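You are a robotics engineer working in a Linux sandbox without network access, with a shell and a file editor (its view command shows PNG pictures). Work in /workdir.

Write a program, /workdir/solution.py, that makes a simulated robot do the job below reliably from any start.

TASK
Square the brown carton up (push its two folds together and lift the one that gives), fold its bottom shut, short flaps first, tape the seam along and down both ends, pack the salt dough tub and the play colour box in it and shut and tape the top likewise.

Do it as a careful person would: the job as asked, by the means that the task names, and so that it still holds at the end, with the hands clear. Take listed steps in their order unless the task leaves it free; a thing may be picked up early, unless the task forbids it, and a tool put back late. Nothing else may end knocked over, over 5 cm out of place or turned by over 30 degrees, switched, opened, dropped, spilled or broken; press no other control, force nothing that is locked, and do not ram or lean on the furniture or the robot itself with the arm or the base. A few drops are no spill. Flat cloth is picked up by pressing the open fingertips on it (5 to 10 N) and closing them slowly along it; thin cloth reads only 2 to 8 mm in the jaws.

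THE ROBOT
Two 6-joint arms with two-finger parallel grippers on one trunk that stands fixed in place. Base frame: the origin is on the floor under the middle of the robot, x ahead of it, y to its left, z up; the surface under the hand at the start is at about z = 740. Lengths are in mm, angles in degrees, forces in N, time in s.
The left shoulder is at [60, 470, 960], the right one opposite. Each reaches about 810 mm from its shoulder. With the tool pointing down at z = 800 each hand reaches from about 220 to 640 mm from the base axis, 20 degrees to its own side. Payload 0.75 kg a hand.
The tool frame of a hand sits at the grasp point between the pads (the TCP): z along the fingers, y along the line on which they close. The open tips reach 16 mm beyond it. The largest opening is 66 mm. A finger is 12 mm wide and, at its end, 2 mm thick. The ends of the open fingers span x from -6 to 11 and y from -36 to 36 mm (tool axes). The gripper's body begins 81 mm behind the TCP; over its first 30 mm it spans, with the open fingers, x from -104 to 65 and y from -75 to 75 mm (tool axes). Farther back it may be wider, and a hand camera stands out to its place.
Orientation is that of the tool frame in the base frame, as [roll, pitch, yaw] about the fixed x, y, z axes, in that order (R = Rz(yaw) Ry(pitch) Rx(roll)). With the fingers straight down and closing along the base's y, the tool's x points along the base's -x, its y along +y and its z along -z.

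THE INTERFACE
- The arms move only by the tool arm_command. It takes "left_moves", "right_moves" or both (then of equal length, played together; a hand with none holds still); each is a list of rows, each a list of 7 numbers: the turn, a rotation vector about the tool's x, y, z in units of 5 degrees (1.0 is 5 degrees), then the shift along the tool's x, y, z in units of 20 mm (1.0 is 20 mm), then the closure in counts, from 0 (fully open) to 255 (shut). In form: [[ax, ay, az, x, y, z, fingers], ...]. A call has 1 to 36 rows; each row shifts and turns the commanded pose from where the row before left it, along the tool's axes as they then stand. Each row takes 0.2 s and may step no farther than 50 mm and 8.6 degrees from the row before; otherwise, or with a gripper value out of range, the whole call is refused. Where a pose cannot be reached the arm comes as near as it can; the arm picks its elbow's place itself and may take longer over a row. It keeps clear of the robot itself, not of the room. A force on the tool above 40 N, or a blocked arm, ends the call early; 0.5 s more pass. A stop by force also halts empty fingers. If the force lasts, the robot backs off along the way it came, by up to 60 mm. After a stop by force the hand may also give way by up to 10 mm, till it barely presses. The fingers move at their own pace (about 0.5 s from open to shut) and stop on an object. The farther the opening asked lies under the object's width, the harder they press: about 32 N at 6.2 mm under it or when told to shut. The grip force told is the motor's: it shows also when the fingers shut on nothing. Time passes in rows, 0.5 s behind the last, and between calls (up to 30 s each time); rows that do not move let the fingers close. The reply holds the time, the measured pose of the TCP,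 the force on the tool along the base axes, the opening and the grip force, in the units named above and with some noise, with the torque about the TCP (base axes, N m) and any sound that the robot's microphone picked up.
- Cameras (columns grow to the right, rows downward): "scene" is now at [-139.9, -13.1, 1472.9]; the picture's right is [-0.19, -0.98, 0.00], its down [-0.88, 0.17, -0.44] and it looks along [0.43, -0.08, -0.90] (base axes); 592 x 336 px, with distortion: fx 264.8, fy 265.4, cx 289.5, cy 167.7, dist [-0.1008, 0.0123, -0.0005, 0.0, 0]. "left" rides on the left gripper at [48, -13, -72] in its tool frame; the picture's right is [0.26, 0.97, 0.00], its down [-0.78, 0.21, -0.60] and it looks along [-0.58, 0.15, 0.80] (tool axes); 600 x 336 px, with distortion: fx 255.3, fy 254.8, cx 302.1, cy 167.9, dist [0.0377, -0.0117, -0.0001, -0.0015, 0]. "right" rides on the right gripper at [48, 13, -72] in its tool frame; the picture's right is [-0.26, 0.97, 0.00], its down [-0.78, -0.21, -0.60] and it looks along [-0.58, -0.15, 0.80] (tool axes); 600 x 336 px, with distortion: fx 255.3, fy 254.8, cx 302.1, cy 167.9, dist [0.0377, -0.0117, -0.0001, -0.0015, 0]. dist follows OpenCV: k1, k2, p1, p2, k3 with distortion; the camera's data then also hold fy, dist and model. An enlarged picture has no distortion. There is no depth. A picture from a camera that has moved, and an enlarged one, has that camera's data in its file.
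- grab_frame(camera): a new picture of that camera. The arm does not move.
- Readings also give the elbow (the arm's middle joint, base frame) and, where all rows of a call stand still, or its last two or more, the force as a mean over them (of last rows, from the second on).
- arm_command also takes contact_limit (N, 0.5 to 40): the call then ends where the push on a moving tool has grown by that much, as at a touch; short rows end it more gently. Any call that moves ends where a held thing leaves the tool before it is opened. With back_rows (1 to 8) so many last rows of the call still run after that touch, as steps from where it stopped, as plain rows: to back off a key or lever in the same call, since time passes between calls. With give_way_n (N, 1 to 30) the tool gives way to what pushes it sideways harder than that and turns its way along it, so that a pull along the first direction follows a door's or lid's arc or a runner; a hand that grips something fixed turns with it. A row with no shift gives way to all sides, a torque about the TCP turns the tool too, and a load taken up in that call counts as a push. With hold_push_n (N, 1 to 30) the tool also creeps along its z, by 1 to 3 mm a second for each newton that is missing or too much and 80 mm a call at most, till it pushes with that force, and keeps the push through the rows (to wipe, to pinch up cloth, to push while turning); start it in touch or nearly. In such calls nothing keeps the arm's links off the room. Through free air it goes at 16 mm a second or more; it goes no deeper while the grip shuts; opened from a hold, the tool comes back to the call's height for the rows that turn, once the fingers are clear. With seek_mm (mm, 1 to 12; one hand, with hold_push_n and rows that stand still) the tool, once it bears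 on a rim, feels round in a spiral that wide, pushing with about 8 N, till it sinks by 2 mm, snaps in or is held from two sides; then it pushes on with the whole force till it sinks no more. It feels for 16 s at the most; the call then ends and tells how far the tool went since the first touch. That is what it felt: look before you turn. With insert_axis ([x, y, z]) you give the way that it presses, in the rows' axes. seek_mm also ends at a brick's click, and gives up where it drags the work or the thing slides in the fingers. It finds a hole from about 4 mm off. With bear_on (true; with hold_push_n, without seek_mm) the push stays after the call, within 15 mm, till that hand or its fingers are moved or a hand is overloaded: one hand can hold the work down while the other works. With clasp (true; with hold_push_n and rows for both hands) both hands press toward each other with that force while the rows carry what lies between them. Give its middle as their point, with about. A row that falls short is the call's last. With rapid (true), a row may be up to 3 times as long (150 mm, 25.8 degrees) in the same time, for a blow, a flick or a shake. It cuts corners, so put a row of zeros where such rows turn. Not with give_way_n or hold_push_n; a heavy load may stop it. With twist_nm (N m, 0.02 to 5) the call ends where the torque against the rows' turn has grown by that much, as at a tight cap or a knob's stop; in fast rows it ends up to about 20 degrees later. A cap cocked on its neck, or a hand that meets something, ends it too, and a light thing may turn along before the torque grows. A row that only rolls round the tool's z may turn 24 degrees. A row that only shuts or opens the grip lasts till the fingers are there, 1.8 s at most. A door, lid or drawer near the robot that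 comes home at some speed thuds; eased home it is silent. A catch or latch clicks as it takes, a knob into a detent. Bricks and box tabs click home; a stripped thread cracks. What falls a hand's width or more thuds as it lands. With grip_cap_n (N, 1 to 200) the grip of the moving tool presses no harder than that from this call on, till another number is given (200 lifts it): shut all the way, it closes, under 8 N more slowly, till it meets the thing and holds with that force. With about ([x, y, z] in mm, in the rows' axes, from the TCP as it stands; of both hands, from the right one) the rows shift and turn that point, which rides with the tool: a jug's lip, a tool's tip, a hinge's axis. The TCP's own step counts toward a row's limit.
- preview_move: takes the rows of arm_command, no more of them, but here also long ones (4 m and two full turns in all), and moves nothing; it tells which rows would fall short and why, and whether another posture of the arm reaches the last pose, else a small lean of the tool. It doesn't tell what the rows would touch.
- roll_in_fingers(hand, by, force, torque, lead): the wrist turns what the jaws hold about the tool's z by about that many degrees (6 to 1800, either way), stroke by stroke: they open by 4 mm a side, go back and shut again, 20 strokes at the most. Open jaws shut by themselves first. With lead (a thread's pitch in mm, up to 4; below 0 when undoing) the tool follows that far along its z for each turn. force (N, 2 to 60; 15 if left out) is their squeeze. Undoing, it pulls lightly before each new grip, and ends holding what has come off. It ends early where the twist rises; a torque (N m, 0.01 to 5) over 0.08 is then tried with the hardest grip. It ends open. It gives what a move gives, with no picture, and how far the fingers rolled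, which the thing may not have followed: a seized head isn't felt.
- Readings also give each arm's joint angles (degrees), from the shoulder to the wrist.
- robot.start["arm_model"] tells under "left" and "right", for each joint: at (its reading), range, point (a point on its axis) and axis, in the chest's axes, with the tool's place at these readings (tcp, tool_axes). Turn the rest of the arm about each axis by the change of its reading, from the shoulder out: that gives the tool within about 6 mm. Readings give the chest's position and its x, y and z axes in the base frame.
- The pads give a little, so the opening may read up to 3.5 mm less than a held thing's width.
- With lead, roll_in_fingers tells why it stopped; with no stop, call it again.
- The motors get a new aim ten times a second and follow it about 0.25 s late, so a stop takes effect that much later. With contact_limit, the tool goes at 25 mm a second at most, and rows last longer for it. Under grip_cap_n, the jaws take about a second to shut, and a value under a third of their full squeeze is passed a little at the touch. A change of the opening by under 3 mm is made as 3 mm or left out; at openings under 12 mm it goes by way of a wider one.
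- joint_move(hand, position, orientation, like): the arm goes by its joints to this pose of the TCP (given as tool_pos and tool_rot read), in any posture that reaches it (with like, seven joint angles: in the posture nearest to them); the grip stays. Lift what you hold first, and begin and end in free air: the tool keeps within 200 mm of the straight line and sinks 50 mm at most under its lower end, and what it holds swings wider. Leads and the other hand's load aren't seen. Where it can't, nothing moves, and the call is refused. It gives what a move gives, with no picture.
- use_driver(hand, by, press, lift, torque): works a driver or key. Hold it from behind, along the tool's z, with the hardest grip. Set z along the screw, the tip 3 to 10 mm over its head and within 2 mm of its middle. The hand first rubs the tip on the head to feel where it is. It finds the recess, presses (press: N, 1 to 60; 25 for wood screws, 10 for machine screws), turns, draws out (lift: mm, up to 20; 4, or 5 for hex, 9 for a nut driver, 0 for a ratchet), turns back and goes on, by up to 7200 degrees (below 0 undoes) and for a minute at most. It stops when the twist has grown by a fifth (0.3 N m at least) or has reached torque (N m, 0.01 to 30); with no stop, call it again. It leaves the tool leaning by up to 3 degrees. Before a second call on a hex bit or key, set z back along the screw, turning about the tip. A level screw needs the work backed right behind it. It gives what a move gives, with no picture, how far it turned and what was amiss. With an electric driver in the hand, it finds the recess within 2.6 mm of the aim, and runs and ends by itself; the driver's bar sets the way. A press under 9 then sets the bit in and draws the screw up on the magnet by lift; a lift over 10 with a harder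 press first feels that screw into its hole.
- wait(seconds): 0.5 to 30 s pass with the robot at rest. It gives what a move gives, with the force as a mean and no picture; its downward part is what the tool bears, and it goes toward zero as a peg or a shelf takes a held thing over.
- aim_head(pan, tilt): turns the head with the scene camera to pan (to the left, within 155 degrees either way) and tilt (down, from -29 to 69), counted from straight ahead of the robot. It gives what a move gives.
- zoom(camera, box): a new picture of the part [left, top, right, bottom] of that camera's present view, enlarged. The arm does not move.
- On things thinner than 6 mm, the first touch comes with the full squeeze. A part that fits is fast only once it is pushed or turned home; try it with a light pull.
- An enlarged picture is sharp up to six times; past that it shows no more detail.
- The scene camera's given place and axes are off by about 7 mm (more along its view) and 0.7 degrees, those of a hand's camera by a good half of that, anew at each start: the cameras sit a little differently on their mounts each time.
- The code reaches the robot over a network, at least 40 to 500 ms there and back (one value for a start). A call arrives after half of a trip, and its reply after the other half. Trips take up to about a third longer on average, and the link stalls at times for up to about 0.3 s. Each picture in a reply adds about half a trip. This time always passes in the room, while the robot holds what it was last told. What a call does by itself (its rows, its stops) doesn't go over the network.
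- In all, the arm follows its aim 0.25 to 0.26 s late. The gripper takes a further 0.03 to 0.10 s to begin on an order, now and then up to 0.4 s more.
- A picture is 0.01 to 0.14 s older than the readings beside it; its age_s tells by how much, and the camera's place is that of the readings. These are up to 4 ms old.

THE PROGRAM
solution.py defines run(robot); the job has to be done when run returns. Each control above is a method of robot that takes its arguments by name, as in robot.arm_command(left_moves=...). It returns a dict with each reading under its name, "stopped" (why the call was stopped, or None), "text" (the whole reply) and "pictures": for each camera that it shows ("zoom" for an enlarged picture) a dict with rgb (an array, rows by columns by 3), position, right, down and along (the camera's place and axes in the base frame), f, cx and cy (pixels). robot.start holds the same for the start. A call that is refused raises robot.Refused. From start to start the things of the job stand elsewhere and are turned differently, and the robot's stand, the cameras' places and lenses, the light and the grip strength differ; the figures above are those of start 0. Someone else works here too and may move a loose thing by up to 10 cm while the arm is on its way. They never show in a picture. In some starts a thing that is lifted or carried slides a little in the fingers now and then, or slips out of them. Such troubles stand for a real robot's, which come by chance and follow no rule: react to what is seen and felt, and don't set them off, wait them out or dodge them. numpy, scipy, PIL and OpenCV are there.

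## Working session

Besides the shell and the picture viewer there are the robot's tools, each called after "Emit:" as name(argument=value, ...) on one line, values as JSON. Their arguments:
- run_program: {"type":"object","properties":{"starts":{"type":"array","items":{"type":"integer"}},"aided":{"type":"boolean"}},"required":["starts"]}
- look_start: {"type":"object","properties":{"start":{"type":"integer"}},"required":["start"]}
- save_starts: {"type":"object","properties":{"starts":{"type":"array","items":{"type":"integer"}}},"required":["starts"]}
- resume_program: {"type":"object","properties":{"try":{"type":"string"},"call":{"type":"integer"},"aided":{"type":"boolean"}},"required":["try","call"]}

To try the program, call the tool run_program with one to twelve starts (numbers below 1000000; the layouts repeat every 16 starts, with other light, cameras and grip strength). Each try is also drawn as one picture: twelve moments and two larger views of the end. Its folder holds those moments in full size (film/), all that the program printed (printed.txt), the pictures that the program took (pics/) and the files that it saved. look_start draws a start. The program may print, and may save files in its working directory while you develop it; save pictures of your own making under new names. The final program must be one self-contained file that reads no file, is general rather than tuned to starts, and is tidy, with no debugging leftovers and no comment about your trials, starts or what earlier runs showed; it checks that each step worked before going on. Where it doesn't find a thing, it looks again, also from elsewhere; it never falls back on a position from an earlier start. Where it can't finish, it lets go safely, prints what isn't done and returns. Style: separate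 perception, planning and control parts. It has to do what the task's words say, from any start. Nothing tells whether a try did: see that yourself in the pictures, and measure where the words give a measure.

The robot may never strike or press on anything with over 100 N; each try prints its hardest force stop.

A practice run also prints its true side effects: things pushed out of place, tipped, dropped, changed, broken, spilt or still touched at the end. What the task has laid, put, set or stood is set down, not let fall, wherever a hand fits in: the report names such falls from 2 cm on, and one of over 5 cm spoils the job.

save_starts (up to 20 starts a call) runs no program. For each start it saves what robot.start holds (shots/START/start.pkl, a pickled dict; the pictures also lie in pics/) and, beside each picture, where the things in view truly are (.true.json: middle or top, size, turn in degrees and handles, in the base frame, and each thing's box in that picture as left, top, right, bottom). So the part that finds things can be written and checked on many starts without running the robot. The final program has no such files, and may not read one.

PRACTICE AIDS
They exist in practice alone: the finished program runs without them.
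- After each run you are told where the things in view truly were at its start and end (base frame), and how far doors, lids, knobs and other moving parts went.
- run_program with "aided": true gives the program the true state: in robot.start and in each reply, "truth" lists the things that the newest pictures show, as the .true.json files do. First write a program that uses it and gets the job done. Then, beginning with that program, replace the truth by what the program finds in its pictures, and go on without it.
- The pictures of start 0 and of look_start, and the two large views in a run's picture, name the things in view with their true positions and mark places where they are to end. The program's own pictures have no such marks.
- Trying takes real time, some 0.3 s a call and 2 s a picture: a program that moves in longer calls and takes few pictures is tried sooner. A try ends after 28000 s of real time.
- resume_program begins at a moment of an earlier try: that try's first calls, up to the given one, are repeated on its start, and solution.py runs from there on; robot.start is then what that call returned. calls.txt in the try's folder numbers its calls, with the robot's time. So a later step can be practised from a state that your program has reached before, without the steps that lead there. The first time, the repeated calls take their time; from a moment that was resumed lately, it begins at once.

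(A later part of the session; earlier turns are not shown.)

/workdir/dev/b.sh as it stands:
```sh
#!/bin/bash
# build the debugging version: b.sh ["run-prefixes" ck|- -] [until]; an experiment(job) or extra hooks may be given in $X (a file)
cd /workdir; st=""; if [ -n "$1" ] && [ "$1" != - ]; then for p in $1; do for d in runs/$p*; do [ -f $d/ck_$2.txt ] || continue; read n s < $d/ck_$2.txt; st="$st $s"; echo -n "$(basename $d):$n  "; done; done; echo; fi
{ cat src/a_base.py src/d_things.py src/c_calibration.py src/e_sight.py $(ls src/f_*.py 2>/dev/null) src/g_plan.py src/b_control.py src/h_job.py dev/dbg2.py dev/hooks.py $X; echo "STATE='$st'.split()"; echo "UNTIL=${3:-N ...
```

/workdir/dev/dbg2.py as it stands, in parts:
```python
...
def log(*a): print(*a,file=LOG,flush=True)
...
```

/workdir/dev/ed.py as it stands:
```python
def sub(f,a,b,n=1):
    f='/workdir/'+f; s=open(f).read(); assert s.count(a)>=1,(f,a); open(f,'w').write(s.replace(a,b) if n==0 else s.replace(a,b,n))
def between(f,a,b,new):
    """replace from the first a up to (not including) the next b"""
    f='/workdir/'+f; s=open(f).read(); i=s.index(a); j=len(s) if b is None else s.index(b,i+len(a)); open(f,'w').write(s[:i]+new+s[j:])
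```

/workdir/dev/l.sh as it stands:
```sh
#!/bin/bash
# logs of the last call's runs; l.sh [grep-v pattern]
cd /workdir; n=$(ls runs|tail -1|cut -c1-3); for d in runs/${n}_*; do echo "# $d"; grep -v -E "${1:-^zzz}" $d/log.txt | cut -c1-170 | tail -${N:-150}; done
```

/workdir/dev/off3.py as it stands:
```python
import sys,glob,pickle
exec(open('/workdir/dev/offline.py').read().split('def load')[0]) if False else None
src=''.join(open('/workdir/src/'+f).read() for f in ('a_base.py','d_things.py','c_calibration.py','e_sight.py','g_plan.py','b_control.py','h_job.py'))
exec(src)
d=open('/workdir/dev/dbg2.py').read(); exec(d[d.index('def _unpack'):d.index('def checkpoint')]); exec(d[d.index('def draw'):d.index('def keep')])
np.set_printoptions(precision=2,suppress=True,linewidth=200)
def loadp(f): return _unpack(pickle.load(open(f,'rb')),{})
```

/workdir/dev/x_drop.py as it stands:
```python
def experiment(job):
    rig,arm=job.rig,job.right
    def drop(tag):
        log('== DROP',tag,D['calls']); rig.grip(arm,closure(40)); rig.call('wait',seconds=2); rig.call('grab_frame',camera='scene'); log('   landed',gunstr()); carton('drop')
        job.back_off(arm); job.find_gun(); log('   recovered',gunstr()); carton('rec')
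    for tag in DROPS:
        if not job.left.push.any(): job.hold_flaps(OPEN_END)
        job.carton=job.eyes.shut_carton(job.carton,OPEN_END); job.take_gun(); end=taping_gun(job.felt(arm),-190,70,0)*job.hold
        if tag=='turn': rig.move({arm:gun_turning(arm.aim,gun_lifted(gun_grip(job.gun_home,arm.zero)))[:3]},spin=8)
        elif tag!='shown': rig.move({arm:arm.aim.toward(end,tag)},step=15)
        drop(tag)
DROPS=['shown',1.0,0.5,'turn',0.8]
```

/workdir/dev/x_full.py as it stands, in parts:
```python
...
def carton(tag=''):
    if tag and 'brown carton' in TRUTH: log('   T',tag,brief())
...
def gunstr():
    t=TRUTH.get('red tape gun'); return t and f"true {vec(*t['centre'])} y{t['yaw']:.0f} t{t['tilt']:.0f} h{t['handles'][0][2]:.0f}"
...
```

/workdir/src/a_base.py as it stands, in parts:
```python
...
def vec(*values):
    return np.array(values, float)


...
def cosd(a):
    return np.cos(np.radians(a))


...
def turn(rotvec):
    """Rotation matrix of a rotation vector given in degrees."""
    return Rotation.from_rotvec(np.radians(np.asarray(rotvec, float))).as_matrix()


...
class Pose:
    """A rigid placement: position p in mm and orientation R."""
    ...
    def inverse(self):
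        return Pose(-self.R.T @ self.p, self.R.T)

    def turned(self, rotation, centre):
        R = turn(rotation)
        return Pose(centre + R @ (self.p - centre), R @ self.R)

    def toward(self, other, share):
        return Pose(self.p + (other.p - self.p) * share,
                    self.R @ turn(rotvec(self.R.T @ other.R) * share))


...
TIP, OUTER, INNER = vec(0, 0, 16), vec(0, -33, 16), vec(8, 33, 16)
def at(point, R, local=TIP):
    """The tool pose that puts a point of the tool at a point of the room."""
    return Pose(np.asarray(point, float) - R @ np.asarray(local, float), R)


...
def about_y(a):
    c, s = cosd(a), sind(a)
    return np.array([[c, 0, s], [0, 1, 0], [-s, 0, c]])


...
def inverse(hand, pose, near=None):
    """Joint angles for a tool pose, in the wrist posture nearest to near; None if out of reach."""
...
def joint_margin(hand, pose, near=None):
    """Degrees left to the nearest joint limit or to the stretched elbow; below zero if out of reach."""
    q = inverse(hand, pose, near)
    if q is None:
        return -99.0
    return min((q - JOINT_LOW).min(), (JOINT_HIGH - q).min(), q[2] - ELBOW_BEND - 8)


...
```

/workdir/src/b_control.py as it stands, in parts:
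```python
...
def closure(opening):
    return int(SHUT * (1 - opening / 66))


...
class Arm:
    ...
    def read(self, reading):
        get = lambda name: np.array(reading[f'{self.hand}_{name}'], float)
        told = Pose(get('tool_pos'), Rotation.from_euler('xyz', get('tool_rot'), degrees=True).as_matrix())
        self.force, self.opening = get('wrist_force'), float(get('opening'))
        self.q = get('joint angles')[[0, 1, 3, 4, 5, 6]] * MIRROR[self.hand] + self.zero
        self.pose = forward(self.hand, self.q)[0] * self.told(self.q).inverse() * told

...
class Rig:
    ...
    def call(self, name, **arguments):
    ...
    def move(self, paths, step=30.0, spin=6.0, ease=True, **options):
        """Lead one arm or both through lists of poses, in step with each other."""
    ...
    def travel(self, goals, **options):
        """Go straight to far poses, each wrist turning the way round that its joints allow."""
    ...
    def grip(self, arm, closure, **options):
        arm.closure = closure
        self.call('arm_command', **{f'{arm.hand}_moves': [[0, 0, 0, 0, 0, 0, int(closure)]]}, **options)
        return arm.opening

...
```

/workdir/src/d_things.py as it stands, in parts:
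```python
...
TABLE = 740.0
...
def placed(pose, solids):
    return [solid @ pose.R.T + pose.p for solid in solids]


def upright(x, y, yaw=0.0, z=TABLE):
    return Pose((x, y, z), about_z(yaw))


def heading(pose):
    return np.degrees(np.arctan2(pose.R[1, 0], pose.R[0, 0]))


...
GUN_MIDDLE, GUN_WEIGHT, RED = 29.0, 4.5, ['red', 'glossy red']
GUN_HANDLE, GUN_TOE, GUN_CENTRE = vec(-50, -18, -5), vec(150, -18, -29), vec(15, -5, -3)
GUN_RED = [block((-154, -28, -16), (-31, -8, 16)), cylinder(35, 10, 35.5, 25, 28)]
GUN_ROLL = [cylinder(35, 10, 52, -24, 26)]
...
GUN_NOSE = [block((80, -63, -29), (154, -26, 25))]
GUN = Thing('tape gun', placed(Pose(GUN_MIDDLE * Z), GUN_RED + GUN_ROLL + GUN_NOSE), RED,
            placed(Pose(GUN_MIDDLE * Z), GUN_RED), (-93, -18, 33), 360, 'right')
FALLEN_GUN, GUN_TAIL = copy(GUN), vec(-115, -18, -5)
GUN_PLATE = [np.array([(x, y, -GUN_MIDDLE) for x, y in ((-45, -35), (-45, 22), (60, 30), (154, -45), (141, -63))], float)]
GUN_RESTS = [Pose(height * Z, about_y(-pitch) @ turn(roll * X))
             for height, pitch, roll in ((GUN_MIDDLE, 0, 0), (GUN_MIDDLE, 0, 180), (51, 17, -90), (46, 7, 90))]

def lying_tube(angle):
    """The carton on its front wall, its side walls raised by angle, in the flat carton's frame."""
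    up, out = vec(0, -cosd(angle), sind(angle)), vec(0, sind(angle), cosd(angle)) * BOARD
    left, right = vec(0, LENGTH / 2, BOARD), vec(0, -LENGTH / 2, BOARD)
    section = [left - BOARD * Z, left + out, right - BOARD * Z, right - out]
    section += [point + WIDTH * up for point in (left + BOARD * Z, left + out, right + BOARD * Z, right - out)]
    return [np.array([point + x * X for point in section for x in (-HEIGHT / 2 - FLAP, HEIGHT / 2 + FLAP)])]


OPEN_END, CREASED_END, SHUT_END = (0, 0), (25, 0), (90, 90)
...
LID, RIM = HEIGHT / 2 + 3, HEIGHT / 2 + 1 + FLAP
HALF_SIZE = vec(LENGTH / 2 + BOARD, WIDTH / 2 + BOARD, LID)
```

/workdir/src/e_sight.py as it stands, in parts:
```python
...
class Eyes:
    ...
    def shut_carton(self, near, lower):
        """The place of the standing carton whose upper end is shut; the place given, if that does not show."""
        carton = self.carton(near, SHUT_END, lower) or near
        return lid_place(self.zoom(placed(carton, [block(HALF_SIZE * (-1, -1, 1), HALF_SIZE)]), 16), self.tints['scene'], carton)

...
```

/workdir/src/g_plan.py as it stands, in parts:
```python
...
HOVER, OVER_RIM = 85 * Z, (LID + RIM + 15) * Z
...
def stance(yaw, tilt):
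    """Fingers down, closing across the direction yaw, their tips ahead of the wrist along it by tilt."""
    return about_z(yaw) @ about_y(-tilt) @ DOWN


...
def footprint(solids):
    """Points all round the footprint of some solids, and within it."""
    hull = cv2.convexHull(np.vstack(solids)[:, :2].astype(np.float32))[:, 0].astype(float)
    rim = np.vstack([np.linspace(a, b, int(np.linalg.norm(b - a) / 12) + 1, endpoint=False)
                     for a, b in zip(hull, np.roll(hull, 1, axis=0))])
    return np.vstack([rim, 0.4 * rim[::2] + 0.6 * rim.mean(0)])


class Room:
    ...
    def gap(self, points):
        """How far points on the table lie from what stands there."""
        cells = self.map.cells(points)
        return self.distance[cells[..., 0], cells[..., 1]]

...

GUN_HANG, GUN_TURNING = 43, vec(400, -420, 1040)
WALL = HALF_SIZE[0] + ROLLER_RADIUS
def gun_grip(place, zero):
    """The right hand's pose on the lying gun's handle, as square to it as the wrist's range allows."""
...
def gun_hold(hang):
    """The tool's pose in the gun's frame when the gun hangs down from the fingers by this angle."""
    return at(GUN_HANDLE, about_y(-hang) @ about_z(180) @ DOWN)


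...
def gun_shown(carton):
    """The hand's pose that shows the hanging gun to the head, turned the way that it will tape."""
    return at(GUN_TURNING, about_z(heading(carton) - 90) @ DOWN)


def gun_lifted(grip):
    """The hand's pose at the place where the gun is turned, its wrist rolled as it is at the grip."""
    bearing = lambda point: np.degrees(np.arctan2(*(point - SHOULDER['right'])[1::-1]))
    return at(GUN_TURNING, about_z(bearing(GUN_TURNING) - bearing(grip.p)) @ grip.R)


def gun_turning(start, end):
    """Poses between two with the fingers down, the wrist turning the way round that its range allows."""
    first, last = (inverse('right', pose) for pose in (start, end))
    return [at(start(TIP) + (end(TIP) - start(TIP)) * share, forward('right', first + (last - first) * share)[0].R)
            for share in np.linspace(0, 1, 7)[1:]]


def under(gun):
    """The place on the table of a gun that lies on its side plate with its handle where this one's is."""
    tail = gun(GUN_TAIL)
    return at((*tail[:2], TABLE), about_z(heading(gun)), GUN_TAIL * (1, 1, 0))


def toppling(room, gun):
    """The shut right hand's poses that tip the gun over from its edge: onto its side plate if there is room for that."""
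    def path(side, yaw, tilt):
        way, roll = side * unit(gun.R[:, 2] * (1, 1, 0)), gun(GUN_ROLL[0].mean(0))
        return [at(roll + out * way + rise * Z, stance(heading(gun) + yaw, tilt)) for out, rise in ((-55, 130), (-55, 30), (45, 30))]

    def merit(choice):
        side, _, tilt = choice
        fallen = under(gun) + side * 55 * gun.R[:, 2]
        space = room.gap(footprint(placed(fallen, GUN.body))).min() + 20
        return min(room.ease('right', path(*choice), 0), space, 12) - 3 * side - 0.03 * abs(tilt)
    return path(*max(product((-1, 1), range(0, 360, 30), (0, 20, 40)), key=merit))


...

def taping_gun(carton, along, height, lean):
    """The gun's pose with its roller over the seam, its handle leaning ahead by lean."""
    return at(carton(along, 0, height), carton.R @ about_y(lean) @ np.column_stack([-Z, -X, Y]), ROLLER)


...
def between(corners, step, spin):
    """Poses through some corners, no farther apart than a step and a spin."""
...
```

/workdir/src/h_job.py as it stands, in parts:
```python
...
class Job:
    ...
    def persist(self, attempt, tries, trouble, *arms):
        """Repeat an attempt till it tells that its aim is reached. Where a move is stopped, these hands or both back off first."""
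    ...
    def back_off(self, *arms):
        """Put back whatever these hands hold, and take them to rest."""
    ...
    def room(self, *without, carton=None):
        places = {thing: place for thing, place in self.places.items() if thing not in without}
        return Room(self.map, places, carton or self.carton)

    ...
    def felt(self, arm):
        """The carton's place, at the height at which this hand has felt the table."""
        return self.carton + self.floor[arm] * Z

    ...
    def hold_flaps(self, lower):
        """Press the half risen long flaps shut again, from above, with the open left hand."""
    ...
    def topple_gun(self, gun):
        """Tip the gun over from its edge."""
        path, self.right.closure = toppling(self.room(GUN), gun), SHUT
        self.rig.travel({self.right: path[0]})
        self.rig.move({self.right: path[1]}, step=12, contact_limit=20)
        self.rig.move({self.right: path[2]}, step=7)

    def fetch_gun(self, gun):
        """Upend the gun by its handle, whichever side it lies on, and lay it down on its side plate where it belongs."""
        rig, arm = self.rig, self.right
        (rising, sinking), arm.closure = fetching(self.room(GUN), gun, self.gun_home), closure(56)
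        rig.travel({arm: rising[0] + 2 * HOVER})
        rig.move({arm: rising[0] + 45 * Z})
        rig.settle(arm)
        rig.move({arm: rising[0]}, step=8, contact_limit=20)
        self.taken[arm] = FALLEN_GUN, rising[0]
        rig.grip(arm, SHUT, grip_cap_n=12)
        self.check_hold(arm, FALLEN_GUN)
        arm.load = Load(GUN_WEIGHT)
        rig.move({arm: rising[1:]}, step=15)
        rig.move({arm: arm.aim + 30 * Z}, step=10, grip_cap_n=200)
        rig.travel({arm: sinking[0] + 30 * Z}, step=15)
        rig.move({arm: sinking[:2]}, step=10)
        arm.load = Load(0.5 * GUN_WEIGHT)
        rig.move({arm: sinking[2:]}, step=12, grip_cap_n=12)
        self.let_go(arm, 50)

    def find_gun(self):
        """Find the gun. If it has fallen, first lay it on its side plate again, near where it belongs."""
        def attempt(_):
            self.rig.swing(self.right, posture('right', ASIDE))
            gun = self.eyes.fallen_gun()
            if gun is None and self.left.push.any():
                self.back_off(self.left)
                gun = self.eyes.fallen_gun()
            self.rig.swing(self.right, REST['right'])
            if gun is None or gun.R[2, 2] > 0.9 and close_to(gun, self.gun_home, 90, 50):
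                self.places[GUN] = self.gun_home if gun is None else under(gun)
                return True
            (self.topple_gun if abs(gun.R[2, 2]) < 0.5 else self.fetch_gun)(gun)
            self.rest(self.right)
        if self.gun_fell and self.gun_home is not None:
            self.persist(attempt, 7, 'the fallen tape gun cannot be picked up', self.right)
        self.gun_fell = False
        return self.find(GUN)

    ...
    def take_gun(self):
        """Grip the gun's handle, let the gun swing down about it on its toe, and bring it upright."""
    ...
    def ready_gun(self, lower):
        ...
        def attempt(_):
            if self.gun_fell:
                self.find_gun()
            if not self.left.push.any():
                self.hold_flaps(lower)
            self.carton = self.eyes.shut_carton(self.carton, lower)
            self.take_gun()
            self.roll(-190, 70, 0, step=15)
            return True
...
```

View /workdir/view/m.png

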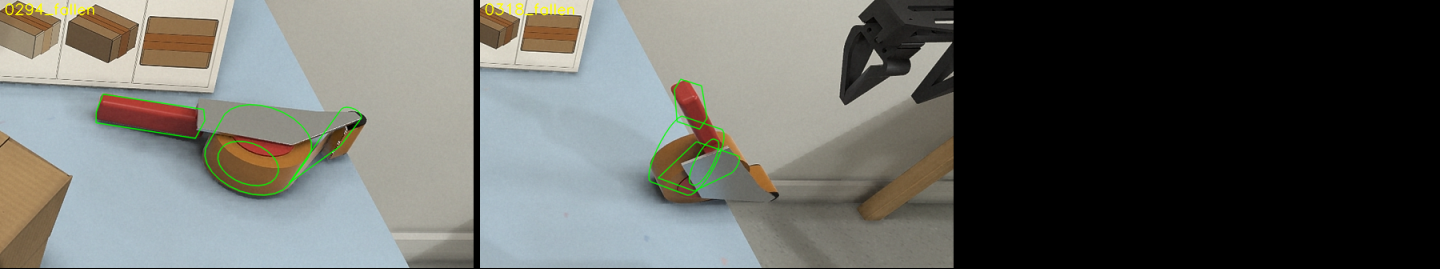

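```bash
cd /workdir; cat > /tmp/e.py <<'E'
exec(open('/workdir/dev/ed.py').read())
between('src/d_things.py','GUN_RESTS =','\n\ndef lying_tube','''GUN_RESTS = [Pose(height * Z, about_y(-pitch) @ turn(roll * X)) for height, pitch, roll in (
    (GUN_MIDDLE, 0, 0), (GUN_MIDDLE, 0, 180), (46, 7, 90), (51, 18, -90), (62, 0, -90), (76, -25, -90), (86, -48, -90))]
''')
sub('src/g_plan.py',"vec(400, -420, 1040)","vec(400, -420, 950)")
between('src/g_plan.py','def toppling(','def taping_gun(','''def toppling(room, gun, home):
    """The shut right hand's poses that tip the gun over from its edge: onto its side plate if there is room for that."""
    def path(side, yaw, tilt):
        way, roll = side * gun.R[:, 2], gun(GUN_ROLL[0].mean(0))
        return [at(roll + out * way + rise * Z, stance(heading(gun) + yaw, tilt)) for out, rise in ((-55, 150), (-55, 30), (45, 30))]

    def merit(choice):
        side, _, tilt = choice
        fallen = upright(*(gun.p + side * 55 * gun.R[:, 2])[:2], heading(gun))
        space = min(room.gap(footprint(placed(fallen, GUN.body))).min() + 20, fallen.p[1] - home.p[1] + 70)
        return min(room.ease('right', path(*choice), 0), space, 12) - 3 * side - 0.03 * abs(tilt)
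    return path(*max(product((-1, 1), range(0, 360, 30), (0, 20, 40)), key=merit))


def upended(place, angle):
    """Where the end of the gun's handle is when the gun has been swung up about its toe."""
    lying = place + GUN_MIDDLE * Z
    return lying.turned(lying.R @ Y * angle, lying(GUN_TOE))(GUN_TAIL)


def fetching(room, gun, home):
    """The hand's poses that take a fallen gun by the end of its handle and upend it, and those that lay it down at home."""
    def paths(spin, tilt, skew):
        place, goal, last = under(gun), home * upright(0, 0, skew, 0), spin + 180 * (gun.R[2, 2] < 0)
        rising = [at(upended(place, angle), stance(heading(gun) + spin, tilt * (1 - angle / 90))) for angle in range(0, 91, 15)]
        return rising, [at(upended(goal, angle), stance(heading(goal) + last, 0.55 * angle * cosd(last))) for angle in range(70, -1, -10)]

    def merit(choice):
        rising, sinking = paths(*choice)
        ease = room.ease('right', [rising[0], rising[0] + HOVER] + sinking, 50)
        return min(ease, 12) - 0.05 * abs(choice[1]) - 0.05 * abs(choice[2])
    return paths(*max(product((0, 180), (0, 20, -20, 35, -35, 50, -50), (0, 35, -35)), key=merit))


''')
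sub('src/h_job.py',"toppling(self.room(GUN), gun)","toppling(self.room(GUN), gun, self.gun_home)")
sub('src/h_job.py','''        rig.travel({arm: sinking[0] + 30 * Z}, step=15)
        rig.move({arm: sinking[:2]}, step=10)
''','''        rig.travel({arm: sinking[0] + 45 * Z}, step=15)
        rig.move({arm: sinking[:2]}, step=10)
''')
sub('src/h_job.py',"self.roll(-190, 70, 0, step=15)","self.roll(-190, 30, 0, step=15)")
sub('dev/x_drop.py',"-190,70,0","-190,30,0")
E
python3 /tmp/e.py; cat > /tmp/g.py <<'E'
exec(open('/workdir/dev/off3.py').read())
body=np.vstack(GUN_RED+GUN_ROLL+GUN_NOSE)
for z in (859,791):
  for hang in (43,55):
    c=upright(350,-115,135,z); hold=gun_hold(hang); a=gun_shown(c); b=taping_gun(c,-190,30,0)*hold; s=[]
    for sh in np.linspace(0,1,9):
        t=a.toward(b,sh); P=placed(t*hold.inverse(),[body])[0]; L=(P-c.p)@c.R
        s.append((int(P[:,2].min()-TABLE),int((np.maximum(abs(L)[:,:2]-HALF_SIZE[:2],(L[:,2]-LID)[:,None])).max(1).min()),int(joint_margin('right',t))))
    print(z,hang,s)
    hi=lambda p:p+(z+280-p(TIP)[2])*Z; b=hi(a+vec(-40,90,0)); s=[]
    for sh in np.linspace(0,1,7):
        t=b.toward(a,sh); P=placed(t*hold.inverse(),[body])[0]; L=(P-c.p)@c.R
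        s.append((int(P[:,2].min()-TABLE),int((np.maximum(abs(L)[:,:2]-HALF_SIZE[:2],(L[:,2]-LID)[:,None])).max(1).min()),int(P[:,0].min())))
    print('  back',s)
E
python3 /tmp/g.py; X="dev/x_full.py dev/x_drop.py" dev/b.sh 133_start13 7
```

```text
859 43 [(53, 137, 54), (56, 121, 56), (61, 115, 58), (68, 91, 61), (77, 88, 64), (88, 84, 68), (102, 81, 72), (118, 77, 72), (136, 73, 71)]
  back [(242, 139, 208), (210, 126, 214), (179, 113, 221), (147, 105, 228), (116, 106, 234), (84, 122, 241), (53, 137, 248)]
859 55 [(29, 130, 54), (38, 119, 54), (48, 96, 55), (60, 91, 56), (72, 88, 58), (86, 84, 59), (102, 81, 61), (118, 77, 63), (136, 73, 65)]
  back [(218, 125, 228), (186, 116, 234), (155, 106, 241), (123, 101, 248), (92, 106, 254), (60, 119, 261), (29, 130, 268)]
791 43 [(53, 137, 54), (47, 121, 57), (44, 115, 61), (42, 91, 66), (43, 88, 70), (46, 84, 70), (51, 81, 70), (58, 77, 69), (68, 73, 68)]
  back [(174, 139, 208), (154, 136, 214), (133, 125, 221), (113, 119, 228), (93, 117, 234), (73, 122, 241), (53, 137, 248)]
791 55 [(29, 130, 54), (29, 119, 56), (31, 96, 58), (34, 91, 61), (38, 88, 64), (44, 84, 67), (51, 81, 66), (59, 77, 65), (68, 73, 64)]
  back [(150, 125, 228), (129, 118, 234), (109, 116, 241), (89, 109, 248), (69, 108, 254), (49, 119, 261), (29, 130, 268)]
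133_start13:267  
```

Emit:
resume_program(try="133_start13", call=267, aided=true)

```text
start 13: the program ran to its end; ended at 399 s after 15 calls; force stops 0; side effects: parcel back bottom is still touched; parcel front bottom is still touched; picture: runs/136_start13/film.png
truly, at the start (base frame, mm): salt dough tub middle [321.0, 33.0, 771.0], turned 117.0 degrees; brown carton inside top [434.0, -142.0, 813.0], turned -115.0 degrees; play colour box middle [523.0, 30.0, 765.0], turned 80.0 degrees; pivot pin middle [443.0, 645.0, 780.0], turned 90.0 degrees; pin block middle [443.0, 645.0, 762.0], turned -90.0 degrees; catch dish middle [328.0, 640.0, 751.0], turned 90.0 degrees; brown carton back wall middle [413.0, -287.0, 751.0], turned to 178.0 degrees (shut 90.0, open 0.0); brown carton back bottom flap middle [337.0, -252.0, 751.0], turned to 0.0 degrees (shut 90.0, open 0.0); press lever middle [456.0, 725.0, 756.0], turned -86.0 degrees; brown carton back top flap middle [489.0, -322.0, 751.0], turned to 0.0 degrees (shut 90.0, open 0.0); press stand middle [486.0, 515.0, 837.0], turned -90.0 degrees; brown carton left wall middle [485.0, -133.0, 748.0], turned to 2.0 degrees (shut 90.0, open 0.0); brown carton front bottom flap middle [396.0, -125.0, 742.0], turned to 0.0 degrees (shut 90.0, open 0.0); brown carton front top flap middle [548.0, -195.0, 742.0], turned to 0.0 degrees (shut 90.0, open 0.0); brown carton left bottom flap middle [412.0, -99.0, 748.0], turned to 0.0 degrees (shut 90.0, open 0.0); brown carton left top flap middle [557.0, -166.0, 748.0], turned to 0.0 degrees (shut 90.0, open 0.0)
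truly, at the end (base frame, mm): brown carton middle [293.0, -167.0, 859.0], turned -42.0 degrees; salt dough tub middle [367.0, 232.0, 771.0], turned 137.0 degrees; brown carton inside top [341.0, -114.0, 901.0], turned -42.0 degrees; play colour box middle [472.0, 220.0, 765.0], turned -180.0 degrees; brown carton left bottom flap middle [293.0, -73.0, 903.0], turned to 90.0 degrees (shut 90.0, open 0.0); brown carton left wall middle [267.0, -48.0, 859.0], turned to 87.5 degrees (shut 90.0, open 0.0); brown carton front bottom flap middle [316.0, -141.0, 907.0], turned to 90.3 degrees (shut 90.0, open 0.0); brown carton back bottom flap middle [369.0, -91.0, 907.0], turned to 90.3 degrees (shut 90.0, open 0.0); red tape gun middle [446.0, -526.0, 769.0], turned 14.0 degrees; brown carton back wall middle [393.0, -65.0, 859.0], turned to 92.5 degrees (shut 90.0, open 0.0); brown carton right bottom flap middle [393.0, -159.0, 903.0], turned to 90.7 degrees (shut 90.0, open 0.0); brown carton left top flap middle [267.0, -48.0, 779.0], turned to 0.0 degrees (shut 90.0, open 0.0); brown carton front top flap middle [292.0, -168.0, 775.0], turned to -0.7 degrees (shut 90.0, open 0.0); brown carton right wall middle [418.0, -184.0, 859.0], turned to 87.5 degrees (shut 90.0, open 0.0); brown carton right top flap middle [418.0, -184.0, 779.0], turned to -0.0 degrees (shut 90.0, open 0.0); carton leaflet middle [757.0, -316.0, 873.0], turned -95.0 degrees
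truly, parts that move: brown carton back wall turns from 90 (shut) to 0 (open) degrees: 178 at the start, 92.5 to 178 on the way, 92.5 at the end; brown carton back bottom flap turns from 90 (shut) to 0 (open) degrees: 0 at the start, 0 to 90.3 on the way, 90.3 at the end; brown carton back top flap turns from 90 (shut) to 0 (open) degrees: 0 at the start, 0 to 0 on the way, 0 at the end; brown carton left wall turns from 90 (shut) to 0 (open) degrees: 2 at the start, 2 to 87.5 on the way, 87.5 at the end; brown carton front bottom flap turns from 90 (shut) to 0 (open) degrees: 0 at the start, 0 to 90.3 on the way, 90.3 at the end; brown carton front top flap turns from 90 (shut) to 0 (open) degrees: 0 at the start, -1.9 to 0 on the way, -0.7 at the end; brown carton left bottom flap turns from 90 (shut) to 0 (open) degrees: 0 at the start, 0 to 90 on the way, 90 at the end; brown carton left top flap turns from 90 (shut) to 0 (open) degrees: 0 at the start, 0 to 0 on the way, 0 at the end
```

```bash
cd /workdir; N=80 dev/l.sh ' see |G true|fit carton|T back|BACK OFF None|T carton'
```

```text
# runs/136_start13
   ! 280 take_gun:1963 stopped in row 12 (right hand): the held thing left the tool; the commanded pose is now the measured one
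CRASH Stopped('stopped in row 12 (right hand): the held thing left the tool; the commanded pose is now the measured one') [('experiment', 2487), ('take_gun', 1963), ('mov
   T crash [ 341 -114  859  138] btf=4 t90
```

```bash
cd /workdir; cat > dev/x_drop.py <<'E'
def experiment(job):
    rig,arm=job.rig,job.right
    def attempt(count):
        tag=DROPS[0]
        if job.gun_fell: job.find_gun()
        if not job.left.push.any(): job.hold_flaps(OPEN_END)
        job.carton=job.eyes.shut_carton(job.carton,OPEN_END); job.take_gun(); end=taping_gun(job.felt(arm),-190,30,0)*job.hold
        if tag=='turn': rig.move({arm:gun_turning(arm.aim,gun_lifted(gun_grip(job.gun_home,arm.zero)))[:3]},spin=8)
        elif tag!='shown': rig.move({arm:arm.aim.toward(end,tag)},step=15)
        log('== DROP',DROPS.pop(0),D['calls']); rig.grip(arm,closure(40)); rig.call('wait',seconds=2); rig.call('grab_frame',camera='scene'); log('   landed',gunstr()); carton('drop')
        job.back_off(arm); job.find_gun(); log('   recovered',gunstr()); carton('rec')
        return not DROPS
    job.persist(attempt,12,'x',arm)
DROPS=['shown',1.0,0.5,'turn',0.8,0.3]
E
X="dev/x_full.py dev/x_drop.py" dev/b.sh 133_start13 7
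```

```text
133_start13:267  
```

Emit:
resume_program(try="133_start13", call=267, aided=true)

```text
start 13: the program ran to its end; ended at 763 s after 208 calls; force stops 0; side effects: parcel back bottom is still touched; parcel front bottom is still touched; picture: runs/137_start13/film.png
truly, at the start (base frame, mm): salt dough tub middle [321.0, 33.0, 771.0], turned 117.0 degrees; brown carton inside top [434.0, -142.0, 813.0], turned -115.0 degrees; play colour box middle [523.0, 30.0, 765.0], turned 80.0 degrees; pivot pin middle [443.0, 645.0, 780.0], turned 90.0 degrees; pin block middle [443.0, 645.0, 762.0], turned -90.0 degrees; catch dish middle [328.0, 640.0, 751.0], turned 90.0 degrees; brown carton back wall middle [413.0, -287.0, 751.0], turned to 178.0 degrees (shut 90.0, open 0.0); brown carton back bottom flap middle [337.0, -252.0, 751.0], turned to 0.0 degrees (shut 90.0, open 0.0); press lever middle [456.0, 725.0, 756.0], turned -86.0 degrees; brown carton back top flap middle [489.0, -322.0, 751.0], turned to 0.0 degrees (shut 90.0, open 0.0); press stand middle [486.0, 515.0, 837.0], turned -90.0 degrees; brown carton left wall middle [485.0, -133.0, 748.0], turned to 2.0 degrees (shut 90.0, open 0.0); brown carton front bottom flap middle [396.0, -125.0, 742.0], turned to 0.0 degrees (shut 90.0, open 0.0); brown carton front top flap middle [548.0, -195.0, 742.0], turned to 0.0 degrees (shut 90.0, open 0.0); brown carton left bottom flap middle [412.0, -99.0, 748.0], turned to 0.0 degrees (shut 90.0, open 0.0); brown carton left top flap middle [557.0, -166.0, 748.0], turned to 0.0 degrees (shut 90.0, open 0.0)
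truly, at the end (base frame, mm): brown carton middle [296.0, -171.0, 859.0], turned -42.0 degrees; salt dough tub middle [367.0, 232.0, 771.0], turned 137.0 degrees; brown carton inside top [344.0, -118.0, 901.0], turned -42.0 degrees; play colour box middle [472.0, 220.0, 765.0], turned -180.0 degrees; brown carton left bottom flap middle [296.0, -75.0, 904.0], turned to 88.7 degrees (shut 90.0, open 0.0); brown carton front bottom flap middle [317.0, -147.0, 924.0], turned to 61.4 degrees (shut 90.0, open 0.0); brown carton left wall middle [271.0, -50.0, 859.0], turned to 87.9 degrees (shut 90.0, open 0.0); brown carton back bottom flap middle [374.0, -92.0, 921.0], turned to 67.4 degrees (shut 90.0, open 0.0); brown carton back wall middle [396.0, -68.0, 859.0], turned to 92.1 degrees (shut 90.0, open 0.0); brown carton right bottom flap middle [396.0, -163.0, 903.0], turned to 90.4 degrees (shut 90.0, open 0.0); brown carton left top flap middle [271.0, -50.0, 779.0], turned to 0.0 degrees (shut 90.0, open 0.0); brown carton right wall middle [421.0, -188.0, 859.0], turned to 87.9 degrees (shut 90.0, open 0.0); brown carton front top flap middle [296.0, -170.0, 775.0], turned to 0.3 degrees (shut 90.0, open 0.0); brown carton right top flap middle [421.0, -188.0, 779.0], turned to -0.0 degrees (shut 90.0, open 0.0); red tape gun middle [449.0, -507.0, 769.0], turned 1.0 degrees; noodle die middle [328.0, 300.0, 747.0], turned 90.0 degrees
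truly, parts that move: brown carton back wall turns from 90 (shut) to 0 (open) degrees: 178 at the start, 92.1 to 178 on the way, 92.1 at the end; brown carton back bottom flap turns from 90 (shut) to 0 (open) degrees: 0 at the start, 0 to 90.3 on the way, 67.4 at the end; brown carton back top flap turns from 90 (shut) to 0 (open) degrees: 0 at the start, 0 to 1.2 on the way, 1.1 at the end; brown carton left wall turns from 90 (shut) to 0 (open) degrees: 2 at the start, 2 to 87.9 on the way, 87.9 at the end; brown carton front bottom flap turns from 90 (shut) to 0 (open) degrees: 0 at the start, 0 to 90.3 on the way, 61.4 at the end; brown carton front top flap turns from 90 (shut) to 0 (open) degrees: 0 at the start, -2 to 0.3 on the way, 0.3 at the end; brown carton left bottom flap turns from 90 (shut) to 0 (open) degrees: 0 at the start, 0 to 90 on the way, 88.7 at the end; brown carton left top flap turns from 90 (shut) to 0 (open) degrees: 0 at the start, 0 to 0 on the way, 0 at the end
```

```bash
cd /workdir; N=80 dev/l.sh ' see |G true|fit carton|T back|BACK OFF None|T carton|T rec|T drop'
```

```text
# runs/137_start13
   ! 282 show_gun:1974 stopped in row 5 (right hand): the held thing left the tool; the commanded pose is now the measured one
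   283 BACK OFF ('show_gun:1974', ('stopped in row 5 (right hand): the held thing left the tool; the commanded pose is now the
   296 topple_gun true [ 334. -541.  790.] y-26 t56 h768
   312 fetch_gun true [ 459. -501.  769.] y1 t0 h769
   held tip[-44. -18.  -5.] beta 48 play -0 twist -0
== DROP shown 337
   landed true [ 513. -469.  767.] y-140 t176 h761
   340 BACK OFF ('show_gun:1974', ('stopped in row 5 (right hand): the held thing left the tool; the commanded pose is now the
   348 fallen (array([ 507., -476.,  769.]), -134, array([ 0.,  0., -1.])) True true [ 513. -469.  767.] y-140 t176 h761
   360 fetch_gun true [ 445. -508.  769.] y-1 t0 h769
   recovered true [ 445. -508.  769.] y-1 t0 h769
   held tip[-45. -18.  -5.] beta 48 play -0 twist -0
== DROP 1.0 383
   ! 384 persist:1438 heard: thud
   landed true [ 556. -356.  789.] y121 t90 h772
   386 BACK OFF ('show_gun:1974', ('stopped in row 5 (right hand): the held thing left the tool; the commanded pose is now the
   394 fallen (array([ 554., -361.,  791.]), 118, array([ 0.3, -1. ,  0. ])) True true [ 556. -356.  789.] y121 t90 h772
   ! 397 topple_gun:1895 stopped in row 3 (right hand): the force on the tool changed by as much as was asked; the commanded pose now lies on the row's lin
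   397 BACK OFF ('topple_gun:1895', ("stopped in row 3 (right hand): the force on the tool changed by as much as was asked; th
   405 fallen (array([ 554., -360.,  791.]), 118, array([ 0.3, -1. ,  0. ])) True true [ 556. -356.  789.] y121 t90 h772
   ! 408 topple_gun:1895 stopped in row 3 (right hand): the force on the tool changed by as much as was asked; the commanded pose now lies on the row's lin
   408 BACK OFF ('topple_gun:1895', ("stopped in row 3 (right hand): the force on the tool changed by as much as was asked; th
   416 fallen (array([ 554., -361.,  791.]), 118, array([ 0.3, -1. ,  0. ])) True true [ 556. -356.  789.] y121 t90 h772
   ! 419 topple_gun:1895 stopped in row 3 (right hand): the force on the tool changed by as much as was asked; the commanded pose now lies on the row's lin
   419 BACK OFF ('topple_gun:1895', ("stopped in row 3 (right hand): the force on the tool changed by as much as was asked; th
   427 fallen (array([ 553., -360.,  791.]), 119, array([ 0.3, -1. ,  0. ])) True true [ 556. -356.  789.] y121 t90 h772
   ! 430 topple_gun:1895 stopped in row 2 (right hand): the force on the tool changed by as much as was asked; the commanded pose now lies on the row's lin
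   430 BACK OFF ('topple_gun:1895', ("stopped in row 2 (right hand): the force on the tool changed by as much as was asked; th
   438 fallen (array([ 554., -361.,  791.]), 119, array([ 0.3, -1. ,  0. ])) True true [ 556. -356.  789.] y121 t90 h772
   ! 441 topple_gun:1895 stopped in row 3 (right hand): the force on the tool changed by as much as was asked; the commanded pose now lies on the row's lin
   441 BACK OFF ('topple_gun:1895', ("stopped in row 3 (right hand): the force on the tool changed by as much as was asked; th
   449 fallen (array([ 554., -360.,  791.]), 119, array([ 0.3, -1. ,  0. ])) True true [ 556. -356.  789.] y121 t90 h772
   453 topple_gun true [ 447. -430.  767.] y155 t176 h761
   472 fetch_gun true [ 449. -507.  769.] y1 t0 h769
CRASH Failed('the fallen tape gun cannot be picked up') [('experiment', 2492), ('persist', 1438), ('attempt', 2490), ('find_gun', 1933), ('persist', 1442)]
   T crash [ 344 -118  859  138] bbf=67 fbf=61 t90
```

```bash
cd /workdir; cat > /tmp/e.py <<'E'
exec(open('/workdir/dev/ed.py').read())
sub('src/h_job.py','''        self.rig.move({self.right: path[1]}, step=12, contact_limit=20)
''','''        self.rig.move({self.right: path[1] + 50 * Z})
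        self.rig.move({self.right: path[1]}, step=8, contact_limit=20)
''')
sub('src/h_job.py',"self.persist(attempt, 7, 'the fallen tape","self.persist(attempt, 9, 'the fallen tape")
E
python3 /tmp/e.py; cp -r src bak/src_138; X="dev/x_full.py" dev/b.sh - -
```

```text
(no output)
```

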